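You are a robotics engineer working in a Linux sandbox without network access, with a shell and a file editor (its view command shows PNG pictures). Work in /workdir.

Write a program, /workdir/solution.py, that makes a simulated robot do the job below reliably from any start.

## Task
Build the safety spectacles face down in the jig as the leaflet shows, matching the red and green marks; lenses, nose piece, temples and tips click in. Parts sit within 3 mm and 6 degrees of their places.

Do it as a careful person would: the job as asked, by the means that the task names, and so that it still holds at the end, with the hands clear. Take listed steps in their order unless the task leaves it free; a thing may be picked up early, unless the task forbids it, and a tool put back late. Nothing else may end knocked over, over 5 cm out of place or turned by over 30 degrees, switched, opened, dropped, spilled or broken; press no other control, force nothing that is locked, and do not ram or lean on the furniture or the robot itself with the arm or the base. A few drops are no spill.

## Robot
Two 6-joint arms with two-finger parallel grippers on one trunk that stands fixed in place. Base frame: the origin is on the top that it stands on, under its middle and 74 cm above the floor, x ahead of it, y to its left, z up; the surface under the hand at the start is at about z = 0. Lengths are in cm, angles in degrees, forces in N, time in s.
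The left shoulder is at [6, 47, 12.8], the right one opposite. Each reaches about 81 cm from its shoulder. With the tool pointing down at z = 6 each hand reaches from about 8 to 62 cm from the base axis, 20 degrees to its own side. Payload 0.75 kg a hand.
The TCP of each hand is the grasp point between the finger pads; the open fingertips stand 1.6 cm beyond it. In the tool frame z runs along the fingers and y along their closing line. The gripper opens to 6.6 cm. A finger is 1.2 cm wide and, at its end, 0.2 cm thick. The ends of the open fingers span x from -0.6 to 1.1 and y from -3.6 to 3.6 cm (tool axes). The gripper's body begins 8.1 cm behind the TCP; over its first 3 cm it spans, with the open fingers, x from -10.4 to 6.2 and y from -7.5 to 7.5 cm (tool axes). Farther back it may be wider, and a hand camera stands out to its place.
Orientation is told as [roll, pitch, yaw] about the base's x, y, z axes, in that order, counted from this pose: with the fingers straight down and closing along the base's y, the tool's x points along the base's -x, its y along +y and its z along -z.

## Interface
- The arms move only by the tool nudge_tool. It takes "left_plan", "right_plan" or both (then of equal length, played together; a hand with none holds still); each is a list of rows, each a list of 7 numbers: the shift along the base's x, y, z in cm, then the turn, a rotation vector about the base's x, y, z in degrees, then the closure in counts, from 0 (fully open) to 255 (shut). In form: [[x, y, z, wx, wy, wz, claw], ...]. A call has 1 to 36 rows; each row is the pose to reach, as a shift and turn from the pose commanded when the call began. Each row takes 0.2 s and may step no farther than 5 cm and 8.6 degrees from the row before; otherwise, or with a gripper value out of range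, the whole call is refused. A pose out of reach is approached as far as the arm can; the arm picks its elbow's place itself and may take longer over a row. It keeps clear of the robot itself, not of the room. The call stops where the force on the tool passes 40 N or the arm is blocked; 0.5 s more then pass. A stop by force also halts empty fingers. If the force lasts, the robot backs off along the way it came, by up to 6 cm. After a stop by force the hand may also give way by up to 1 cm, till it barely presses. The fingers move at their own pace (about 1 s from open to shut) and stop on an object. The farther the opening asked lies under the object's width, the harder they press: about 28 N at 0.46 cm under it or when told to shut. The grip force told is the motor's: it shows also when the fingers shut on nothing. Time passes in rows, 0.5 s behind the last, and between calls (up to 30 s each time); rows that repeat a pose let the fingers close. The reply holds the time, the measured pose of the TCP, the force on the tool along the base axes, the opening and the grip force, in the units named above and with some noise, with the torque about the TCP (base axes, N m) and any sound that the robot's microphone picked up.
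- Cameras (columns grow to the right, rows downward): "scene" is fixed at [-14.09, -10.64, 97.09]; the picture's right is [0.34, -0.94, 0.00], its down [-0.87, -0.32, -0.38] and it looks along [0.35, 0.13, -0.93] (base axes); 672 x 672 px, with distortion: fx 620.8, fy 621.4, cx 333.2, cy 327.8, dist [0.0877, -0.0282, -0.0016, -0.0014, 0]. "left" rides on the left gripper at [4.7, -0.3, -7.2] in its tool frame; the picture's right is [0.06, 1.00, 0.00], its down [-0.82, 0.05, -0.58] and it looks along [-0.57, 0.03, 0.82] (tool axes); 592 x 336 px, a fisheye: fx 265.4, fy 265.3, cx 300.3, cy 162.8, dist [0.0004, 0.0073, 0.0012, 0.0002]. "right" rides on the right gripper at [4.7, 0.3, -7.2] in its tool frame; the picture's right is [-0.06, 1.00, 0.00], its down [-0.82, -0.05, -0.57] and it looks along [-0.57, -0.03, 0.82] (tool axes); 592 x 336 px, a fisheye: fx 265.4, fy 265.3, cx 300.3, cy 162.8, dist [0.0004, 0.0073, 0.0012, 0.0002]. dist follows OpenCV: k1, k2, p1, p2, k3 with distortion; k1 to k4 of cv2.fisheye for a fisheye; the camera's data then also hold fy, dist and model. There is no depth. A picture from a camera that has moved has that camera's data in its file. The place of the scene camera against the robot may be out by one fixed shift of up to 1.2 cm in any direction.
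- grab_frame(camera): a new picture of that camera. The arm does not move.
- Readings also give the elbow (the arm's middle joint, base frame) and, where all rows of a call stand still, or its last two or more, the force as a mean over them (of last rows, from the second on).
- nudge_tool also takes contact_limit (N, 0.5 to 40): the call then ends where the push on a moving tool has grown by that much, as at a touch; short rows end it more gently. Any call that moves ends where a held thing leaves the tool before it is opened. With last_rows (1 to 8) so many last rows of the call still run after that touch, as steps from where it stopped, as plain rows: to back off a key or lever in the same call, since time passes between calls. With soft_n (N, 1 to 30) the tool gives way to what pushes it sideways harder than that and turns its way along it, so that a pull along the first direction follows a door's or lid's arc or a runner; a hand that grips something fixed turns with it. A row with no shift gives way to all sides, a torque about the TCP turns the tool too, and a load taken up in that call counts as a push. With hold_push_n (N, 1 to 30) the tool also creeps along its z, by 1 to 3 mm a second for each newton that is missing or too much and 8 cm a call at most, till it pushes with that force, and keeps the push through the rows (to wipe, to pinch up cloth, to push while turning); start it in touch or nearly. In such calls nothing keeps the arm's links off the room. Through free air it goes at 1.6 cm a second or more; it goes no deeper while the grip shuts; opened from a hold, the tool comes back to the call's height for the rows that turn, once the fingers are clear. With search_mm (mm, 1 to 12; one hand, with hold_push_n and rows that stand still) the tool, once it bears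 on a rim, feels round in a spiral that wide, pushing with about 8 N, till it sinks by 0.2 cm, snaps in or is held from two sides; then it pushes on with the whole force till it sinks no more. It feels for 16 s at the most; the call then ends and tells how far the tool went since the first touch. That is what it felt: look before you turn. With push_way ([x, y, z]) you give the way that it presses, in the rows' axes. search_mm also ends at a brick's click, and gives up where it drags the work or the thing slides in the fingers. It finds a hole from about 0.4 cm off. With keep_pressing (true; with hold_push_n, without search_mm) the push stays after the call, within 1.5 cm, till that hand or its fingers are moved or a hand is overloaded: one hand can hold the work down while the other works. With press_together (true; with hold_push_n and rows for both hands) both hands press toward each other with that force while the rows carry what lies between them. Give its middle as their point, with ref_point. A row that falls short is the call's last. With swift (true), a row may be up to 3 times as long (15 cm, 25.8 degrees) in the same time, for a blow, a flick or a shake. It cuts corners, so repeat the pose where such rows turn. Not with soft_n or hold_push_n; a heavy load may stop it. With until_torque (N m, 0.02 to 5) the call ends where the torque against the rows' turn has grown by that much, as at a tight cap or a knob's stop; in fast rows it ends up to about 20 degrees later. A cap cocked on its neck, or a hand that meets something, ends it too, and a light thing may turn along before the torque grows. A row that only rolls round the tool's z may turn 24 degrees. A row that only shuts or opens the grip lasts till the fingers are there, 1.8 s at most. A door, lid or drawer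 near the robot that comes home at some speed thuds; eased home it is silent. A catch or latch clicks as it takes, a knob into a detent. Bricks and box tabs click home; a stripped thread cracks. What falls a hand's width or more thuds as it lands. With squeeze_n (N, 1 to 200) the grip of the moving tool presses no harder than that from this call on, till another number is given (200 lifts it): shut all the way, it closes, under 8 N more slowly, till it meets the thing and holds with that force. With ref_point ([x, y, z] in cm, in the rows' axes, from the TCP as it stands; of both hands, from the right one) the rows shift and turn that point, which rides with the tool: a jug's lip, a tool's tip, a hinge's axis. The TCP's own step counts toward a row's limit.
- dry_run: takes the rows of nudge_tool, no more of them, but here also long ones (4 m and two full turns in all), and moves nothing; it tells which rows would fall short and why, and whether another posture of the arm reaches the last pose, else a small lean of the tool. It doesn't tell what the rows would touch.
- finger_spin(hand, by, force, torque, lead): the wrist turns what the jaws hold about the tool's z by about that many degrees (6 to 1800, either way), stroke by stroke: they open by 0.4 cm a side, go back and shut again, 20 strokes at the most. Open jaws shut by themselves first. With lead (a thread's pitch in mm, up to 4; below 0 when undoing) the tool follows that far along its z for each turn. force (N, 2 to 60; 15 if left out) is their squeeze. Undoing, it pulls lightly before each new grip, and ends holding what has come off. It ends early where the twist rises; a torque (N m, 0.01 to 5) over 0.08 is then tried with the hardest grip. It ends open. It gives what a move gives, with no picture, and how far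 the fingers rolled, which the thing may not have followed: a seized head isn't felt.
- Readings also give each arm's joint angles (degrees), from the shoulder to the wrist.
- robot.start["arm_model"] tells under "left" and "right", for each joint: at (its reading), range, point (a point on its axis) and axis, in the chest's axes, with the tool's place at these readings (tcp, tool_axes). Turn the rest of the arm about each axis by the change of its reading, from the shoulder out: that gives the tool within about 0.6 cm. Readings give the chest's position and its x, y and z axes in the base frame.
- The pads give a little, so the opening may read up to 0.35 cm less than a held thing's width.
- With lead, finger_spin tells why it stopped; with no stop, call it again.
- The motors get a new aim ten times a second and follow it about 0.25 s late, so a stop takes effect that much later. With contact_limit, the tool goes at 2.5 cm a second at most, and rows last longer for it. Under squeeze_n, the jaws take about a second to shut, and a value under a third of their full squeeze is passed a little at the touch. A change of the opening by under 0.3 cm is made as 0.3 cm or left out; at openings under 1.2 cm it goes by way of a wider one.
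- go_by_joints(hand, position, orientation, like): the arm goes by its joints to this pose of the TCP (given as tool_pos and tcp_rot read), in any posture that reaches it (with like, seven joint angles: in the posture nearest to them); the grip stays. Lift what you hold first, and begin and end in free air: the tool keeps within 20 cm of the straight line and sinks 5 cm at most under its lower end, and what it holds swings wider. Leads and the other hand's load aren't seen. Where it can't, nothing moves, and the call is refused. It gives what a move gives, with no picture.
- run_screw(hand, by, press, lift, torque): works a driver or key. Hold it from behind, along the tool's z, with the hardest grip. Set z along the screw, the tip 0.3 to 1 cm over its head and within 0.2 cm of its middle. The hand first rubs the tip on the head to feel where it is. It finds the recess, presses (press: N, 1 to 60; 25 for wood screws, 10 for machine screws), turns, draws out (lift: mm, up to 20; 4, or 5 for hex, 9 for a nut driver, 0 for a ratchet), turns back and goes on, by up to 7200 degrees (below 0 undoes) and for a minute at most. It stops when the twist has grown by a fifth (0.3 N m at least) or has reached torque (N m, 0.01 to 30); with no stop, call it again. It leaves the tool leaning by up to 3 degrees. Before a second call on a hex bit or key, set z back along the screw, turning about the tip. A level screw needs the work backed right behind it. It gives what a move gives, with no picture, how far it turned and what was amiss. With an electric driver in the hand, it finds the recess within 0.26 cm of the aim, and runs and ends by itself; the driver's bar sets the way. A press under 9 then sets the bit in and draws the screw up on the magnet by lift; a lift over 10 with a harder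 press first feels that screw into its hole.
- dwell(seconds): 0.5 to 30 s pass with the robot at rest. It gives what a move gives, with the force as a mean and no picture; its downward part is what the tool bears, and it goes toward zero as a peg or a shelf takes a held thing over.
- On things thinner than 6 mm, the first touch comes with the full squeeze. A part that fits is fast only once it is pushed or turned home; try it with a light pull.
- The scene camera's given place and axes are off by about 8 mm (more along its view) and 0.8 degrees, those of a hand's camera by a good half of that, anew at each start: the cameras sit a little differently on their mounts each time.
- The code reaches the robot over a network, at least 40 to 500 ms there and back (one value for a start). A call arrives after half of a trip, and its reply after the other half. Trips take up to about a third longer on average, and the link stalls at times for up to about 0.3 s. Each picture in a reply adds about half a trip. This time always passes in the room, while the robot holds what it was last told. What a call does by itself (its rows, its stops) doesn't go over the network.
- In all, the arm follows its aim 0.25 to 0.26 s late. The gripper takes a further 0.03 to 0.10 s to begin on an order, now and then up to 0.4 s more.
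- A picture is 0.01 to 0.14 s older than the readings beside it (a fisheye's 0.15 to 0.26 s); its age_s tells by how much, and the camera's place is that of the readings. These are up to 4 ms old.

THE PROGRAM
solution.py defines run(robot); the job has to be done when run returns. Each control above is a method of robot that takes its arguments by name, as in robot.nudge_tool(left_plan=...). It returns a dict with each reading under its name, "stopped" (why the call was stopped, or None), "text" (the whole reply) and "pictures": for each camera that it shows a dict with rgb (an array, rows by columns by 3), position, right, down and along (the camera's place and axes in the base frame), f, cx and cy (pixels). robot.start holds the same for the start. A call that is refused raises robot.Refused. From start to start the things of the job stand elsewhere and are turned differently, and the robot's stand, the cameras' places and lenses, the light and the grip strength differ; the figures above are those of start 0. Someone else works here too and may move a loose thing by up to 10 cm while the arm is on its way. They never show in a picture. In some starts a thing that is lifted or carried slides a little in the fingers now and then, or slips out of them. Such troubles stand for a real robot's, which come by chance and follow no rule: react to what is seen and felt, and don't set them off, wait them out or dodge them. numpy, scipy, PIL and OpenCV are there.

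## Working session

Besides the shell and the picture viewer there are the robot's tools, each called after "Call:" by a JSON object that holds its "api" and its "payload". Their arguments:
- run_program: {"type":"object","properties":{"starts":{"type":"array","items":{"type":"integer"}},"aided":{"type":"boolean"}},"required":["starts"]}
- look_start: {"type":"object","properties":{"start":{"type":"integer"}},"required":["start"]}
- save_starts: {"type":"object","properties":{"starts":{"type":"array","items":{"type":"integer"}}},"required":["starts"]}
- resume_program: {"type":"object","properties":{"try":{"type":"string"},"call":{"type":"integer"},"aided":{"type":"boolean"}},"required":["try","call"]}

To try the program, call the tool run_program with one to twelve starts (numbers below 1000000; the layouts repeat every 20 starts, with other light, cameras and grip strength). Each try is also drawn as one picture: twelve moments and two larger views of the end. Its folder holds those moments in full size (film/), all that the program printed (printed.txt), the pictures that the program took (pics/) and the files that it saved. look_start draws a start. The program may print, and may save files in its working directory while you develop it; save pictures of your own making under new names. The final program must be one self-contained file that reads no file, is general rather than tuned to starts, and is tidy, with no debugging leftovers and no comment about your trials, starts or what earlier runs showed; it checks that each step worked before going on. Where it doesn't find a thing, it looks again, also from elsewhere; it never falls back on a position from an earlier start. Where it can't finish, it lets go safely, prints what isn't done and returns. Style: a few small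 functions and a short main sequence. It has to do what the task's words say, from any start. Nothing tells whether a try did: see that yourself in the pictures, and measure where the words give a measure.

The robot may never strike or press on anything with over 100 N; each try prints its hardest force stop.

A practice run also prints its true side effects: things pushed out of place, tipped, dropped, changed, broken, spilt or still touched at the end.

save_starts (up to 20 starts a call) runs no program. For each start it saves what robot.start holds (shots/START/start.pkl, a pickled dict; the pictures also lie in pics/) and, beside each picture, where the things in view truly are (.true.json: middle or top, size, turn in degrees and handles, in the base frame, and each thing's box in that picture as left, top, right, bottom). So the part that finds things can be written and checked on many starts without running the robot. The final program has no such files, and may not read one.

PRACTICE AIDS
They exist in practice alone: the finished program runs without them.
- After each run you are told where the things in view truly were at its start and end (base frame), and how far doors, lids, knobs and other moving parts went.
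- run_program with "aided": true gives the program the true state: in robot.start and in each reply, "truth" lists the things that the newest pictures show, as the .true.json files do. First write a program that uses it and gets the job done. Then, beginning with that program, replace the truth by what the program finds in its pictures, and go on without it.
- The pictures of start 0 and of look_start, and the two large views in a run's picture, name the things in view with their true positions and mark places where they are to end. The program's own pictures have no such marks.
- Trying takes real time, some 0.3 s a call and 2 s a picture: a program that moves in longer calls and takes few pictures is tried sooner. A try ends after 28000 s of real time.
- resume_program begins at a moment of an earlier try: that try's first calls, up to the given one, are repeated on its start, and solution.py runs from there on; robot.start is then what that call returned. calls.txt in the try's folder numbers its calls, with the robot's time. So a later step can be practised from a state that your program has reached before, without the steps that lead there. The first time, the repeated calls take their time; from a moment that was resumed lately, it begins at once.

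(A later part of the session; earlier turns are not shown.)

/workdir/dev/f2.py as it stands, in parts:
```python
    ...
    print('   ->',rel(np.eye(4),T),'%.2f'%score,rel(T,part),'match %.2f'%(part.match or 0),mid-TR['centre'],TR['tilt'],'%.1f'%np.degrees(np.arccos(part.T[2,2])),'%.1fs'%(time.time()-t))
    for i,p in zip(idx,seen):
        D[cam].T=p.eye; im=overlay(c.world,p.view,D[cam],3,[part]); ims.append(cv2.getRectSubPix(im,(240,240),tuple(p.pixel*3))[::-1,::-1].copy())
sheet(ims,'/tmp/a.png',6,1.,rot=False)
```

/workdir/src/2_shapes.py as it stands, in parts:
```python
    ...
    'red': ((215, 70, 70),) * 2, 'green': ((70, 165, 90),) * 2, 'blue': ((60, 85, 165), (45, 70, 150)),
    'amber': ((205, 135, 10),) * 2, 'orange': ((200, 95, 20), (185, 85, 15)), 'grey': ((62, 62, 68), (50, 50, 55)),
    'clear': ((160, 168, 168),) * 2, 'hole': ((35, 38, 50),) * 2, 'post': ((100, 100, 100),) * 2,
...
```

View /tmp/a.png

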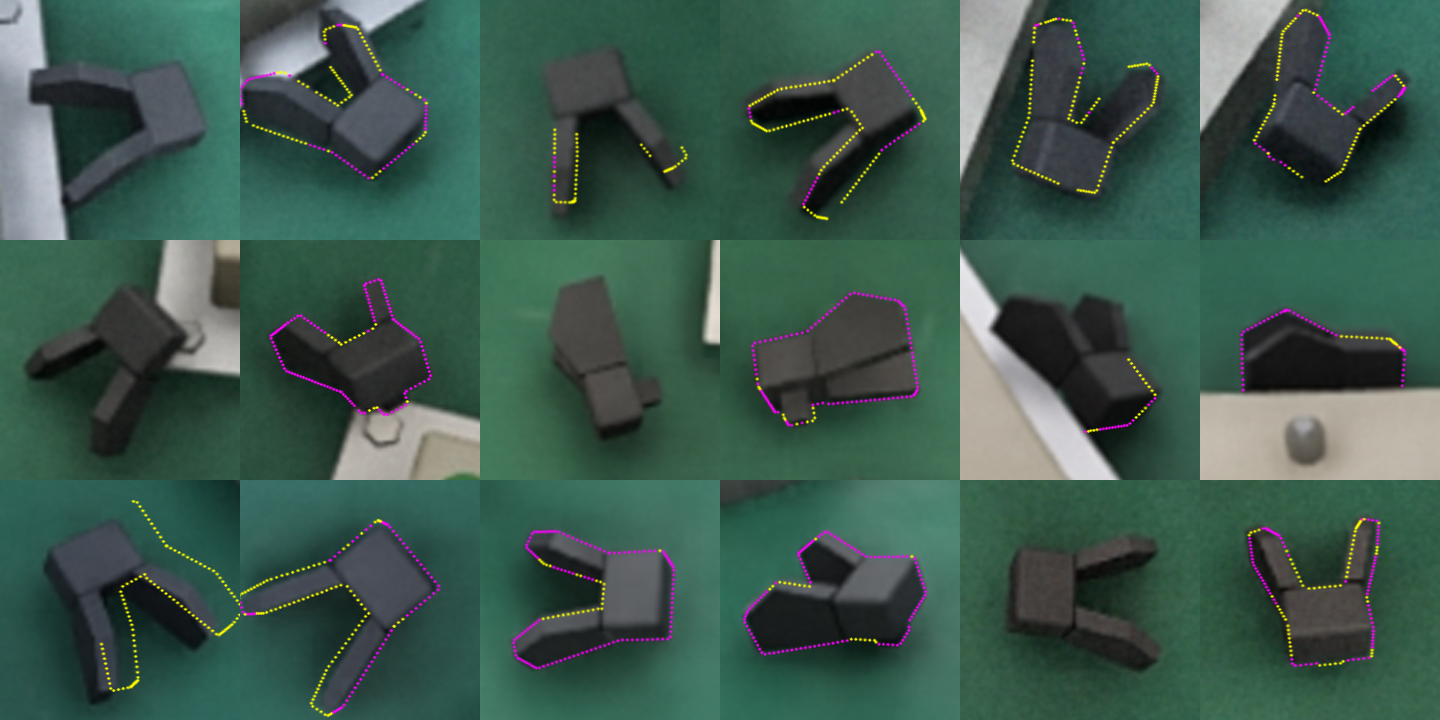

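```bash
cd /workdir && sed -i "s/'grey': ((62, 62, 68), (50, 50, 55))/'grey': ((95, 98, 102),) * 2/" src/2_shapes.py && sed -i 's/; print(k,i,\[.*$//; s/for i in (6,-7)\[:2\*(name==.nose.)\]+idx/for i in idx/; s/for i,p in zip(idx,seen):/for i,p in list(zip(idx,seen))[1:]:/; s/,3,\[part\])/,5,[part])/; s/(240,240),tuple(p.pixel\*3)/(400,400),tuple(p.pixel*5)/; s/a.png.,6/a.png'"'"',3/' dev/f2.py; python dev/f2.py nose
```

```text
   -> [  23.94   -0.47    0.88   -5.32  -10.88 -173.15] 0.78 [-0.13 -0.05  0.03  4.72  6.19  1.09] match 0.86 [0.2  0.11 0.12] 6 4.7 2.8s
   -> [ 43.98 -43.29   0.5   -2.24 -12.03  33.75] 0.84 [-0.01 -0.09  0.15  1.01 -0.21  0.08] match 0.95 [0.48 0.08 0.05] 14 12.3 2.4s
   -> [ 33.31 -34.43   0.21 -42.47   5.2  177.74] 0.77 [ 0.06 -0.05  0.19  3.65  1.73  1.35] match 0.70 [ 0.1  -0.11 -0.19] 38 39.4 2.1s
   -> [ 16.22  -3.27   1.45  -3.24 -40.57  46.7 ] 0.80 [0.01 0.01 0.03 1.95 4.25 0.77] match 0.94 [0.13 0.21 0.06] 34 36.3 2.8s
   -> [ 14.62 -19.96   1.04  88.13  10.59 -62.42] 0.83 [-0.05  0.05 -0.03  3.33 -1.97 -0.63] match 0.98 [-0.13  0.63  0.17] 90 91.1 2.5s
   -> [ 36.52   0.92   0.7  -43.     6.87 -86.36] 0.85 [-0.08  0.02  0.03  0.58 -0.63  0.75] match 0.99 [ 0.05 -0.01  0.12] 38 42.8 2.6s
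   -> [  8.28   3.84   0.58  -0.5  -11.11 -66.68] 0.84 [ 0.08 -0.05  0.34 -1.28 -5.68 -1.41] match 0.90 [-0.72 -0.06  0.25] 14 16.9 2.8s
   -> [  3.44 -11.12   0.89   1.02 -16.56 -36.26] 0.84 [-0.04 -0.02 -0.09 -0.45  2.62 -0.08] match 0.90 [-0.18  0.06  0.16] 14 14.0 2.3s
   -> [ 16.1    7.31   0.18   2.23 -16.14 -10.35] 0.82 [ 0.31  0.01  0.41 -1.72  1.11 -0.7 ] match 0.91 [-0.39 -0.25  0.01] 14 15.0 2.4s
```

View /tmp/a.png

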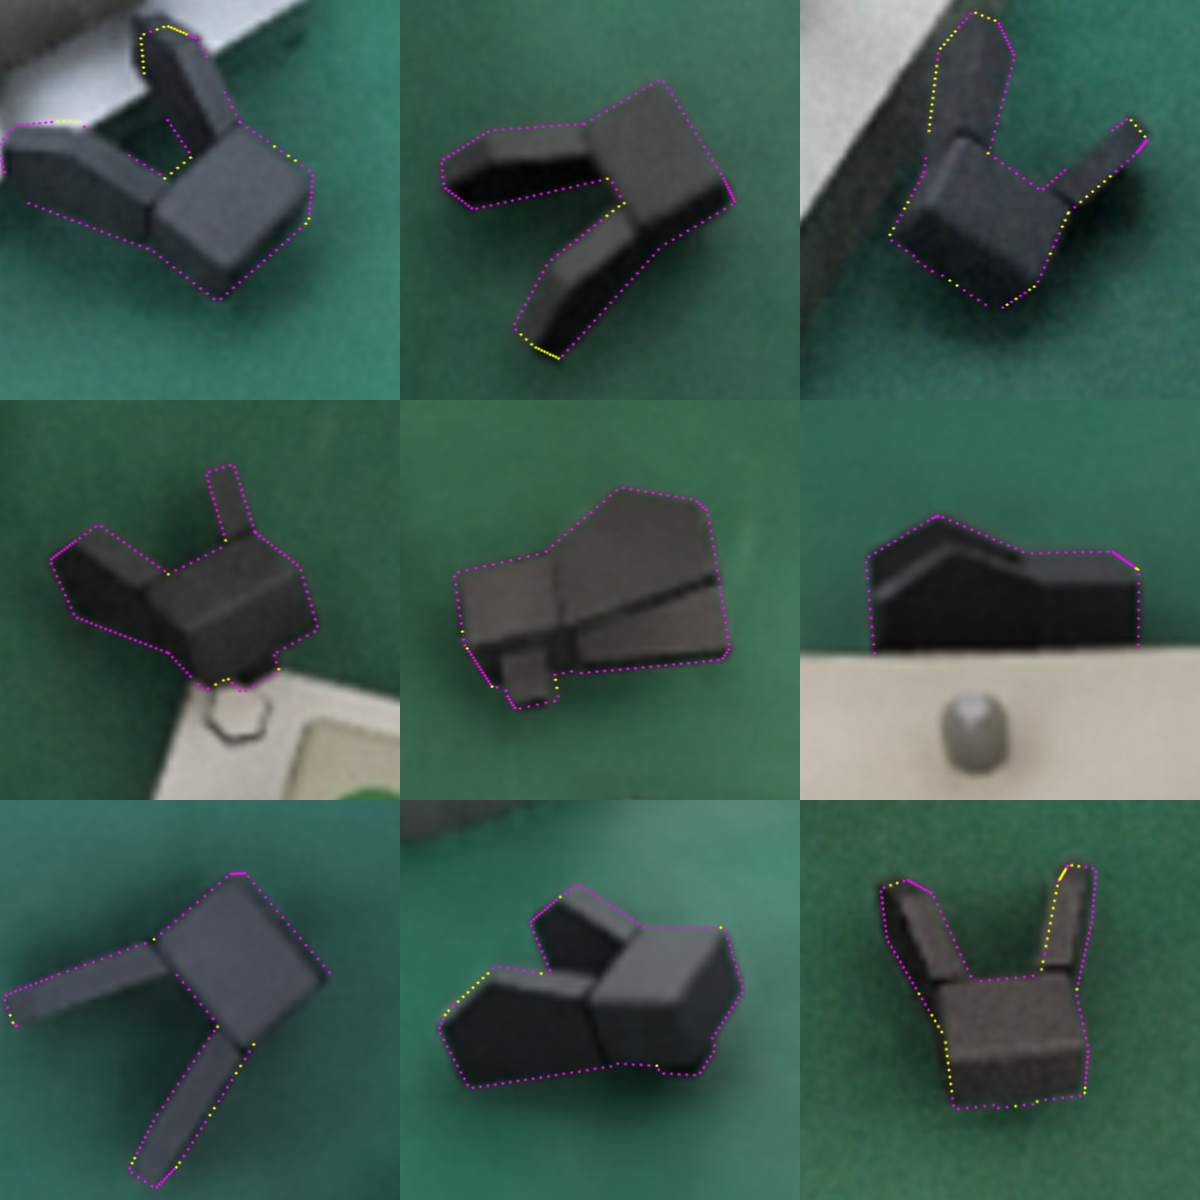

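```bash
cd /workdir && sed -i 's/,5,\[part\])/,2,[part])/; s/(400,400),tuple(p.pixel\*5)/(240,240),tuple(p.pixel*2)/; s/a.png.,3/a.png'"'"',9/' dev/f2.py; python dev/f2.py "red lens"; cp /tmp/a.png /tmp/b.png;  python dev/f2.py "green lens"; python -c "
import cv2,numpy as np; cv2.imwrite('/tmp/a.png',cv2.resize(np.vstack([cv2.imread('/tmp/b.png'),cv2.imread('/tmp/a.png')]),None,fx=.85,fy=.85))"
```

```text
   -> [36.95 37.18  2.49 -1.21 -3.24  0.5 ] 0.98 [ 0.03  0.02  0.    0.6   2.1  -0.76] match 1.00 [ 0.08  0.35 -0.06] 0 1.3 2.4s
   -> [36.93 27.17  2.42  0.54  2.64  4.82] 0.99 [-0.04 -0.02  0.09 -0.13 -2.78 -3.31] match 1.00 [-0.1   0.2  -0.04] 0 0.3 2.5s
   -> [36.95 31.43  2.72  0.56  9.46 -4.78] 0.97 [ 0.13 -0.12 -0.01 -1.01 -0.54 -4.05] match 0.75 [ 0.12 -0.05  0.14] 0 9.0 2.5s
   -> [ 25.9   36.57   3.39 -11.53   7.25  -4.37] 0.95 [ 0.67  0.14 -0.66  8.61 -6.87  0.8 ] match 0.88 [-0.51  0.3   0.08] 0 2.8 2.4s
   -> [27.18 22.65  2.71  1.76 -4.3  -4.39] 0.97 [ 0.04 -0.14 -0.1  -1.15  2.83  4.83] match 0.93 [0.62 0.16 0.06] 0 1.6 2.5s
   -> [37.1  37.28  2.58  2.89 -3.11 -6.24] 0.99 [ 0.03 -0.18 -0.01 -2.82  2.4   4.37] match 1.00 [0.12 0.15 0.01] 0 0.9 2.4s
   -> [26.32 32.3   2.71 -0.45  0.54  6.48] 0.96 [ 0.05 -0.05 -0.01  0.37 -0.18 -4.14] match 1.00 [-0.61  0.31  0.15] 0 0.3 2.4s
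   -> [31.39 27.17  2.66 -4.59 -0.21 -0.96] 0.99 [ 0.02  0.05 -0.1   3.55 -0.42  0.59] match 1.00 [-0.59  0.27  0.01] 0 1.2 2.5s
   -> [ 35.86  35.98   2.41  28.49 -14.68  -9.32] 0.99 [-0.03 -0.07  0.11  0.48 -0.63  0.59] match 0.99 [-0.47  0.02  0.  ] 33 32.5 2.4s
   -> [ 36.8   29.68   1.85 -17.63  -3.86 -13.69] 0.97 [ 0.02 -0.03  0.22  0.37 -0.55  3.83] match 1.00 [ 0.01  0.34 -0.07] 22 17.8 2.3s
   -> [ 36.95  18.8    2.31 -26.98  -1.17  -3.82] 0.96 [-0.03  0.13  0.01  1.28 -3.43 -2.32] match 1.00 [-0.07  0.18 -0.09] 27 26.2 2.5s
   -> [36.98 21.86  2.62 11.35  5.7  -1.77] 0.89 [ 0.04  0.02 -0.02 -8.51 -3.92  2.28] match 1.00 [ 0.03 -0.19  0.05] 0 3.3 2.2s
   -> [ 26.38  29.84   4.36 -32.82  18.37 -11.  ] 0.88 [  0.69   0.51  -0.72   3.29 -10.06   2.71] match 0.68 [-0.38  1.47  0.85] 26 29.3 2.4s
   -> [ 27.39  13.69   2.68 -13.67   1.29  -5.82] 0.95 [-0.02  0.02 -0.2  -3.34 -1.21  0.14] match 0.95 [0.47 0.29 0.03] 31 17.0 2.4s
   -> [ 36.51  28.34   2.42 -23.07 -19.56   6.78] 0.97 [ 0.   -0.02  0.05 -3.7   2.83 -0.95] match 1.00 [0.12 0.1  0.01] 33 31.0 2.4s
   -> [25.82 22.76  2.46  5.03  3.09  4.22] 0.97 [-0.03  0.08  0.16 -4.38 -1.4  -1.55] match 0.98 [-0.68  0.27  0.08] 0 1.9 2.3s
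   -> [ 31.35  18.76   2.2  -26.35  -3.03  -3.19] 0.97 [-0.04  0.01  0.17 -0.32 -4.05 -0.31] match 0.98 [-0.41  0.3  -0.01] 28 27.6 2.4s
   -> [ 36.2   28.38   2.37 -28.25  -4.3    9.08] 0.96 [ 0.05  0.04  0.21 -0.95  2.31 -4.26] match 0.95 [-0.39  0.19  0.08] 30 29.0 2.4s
```

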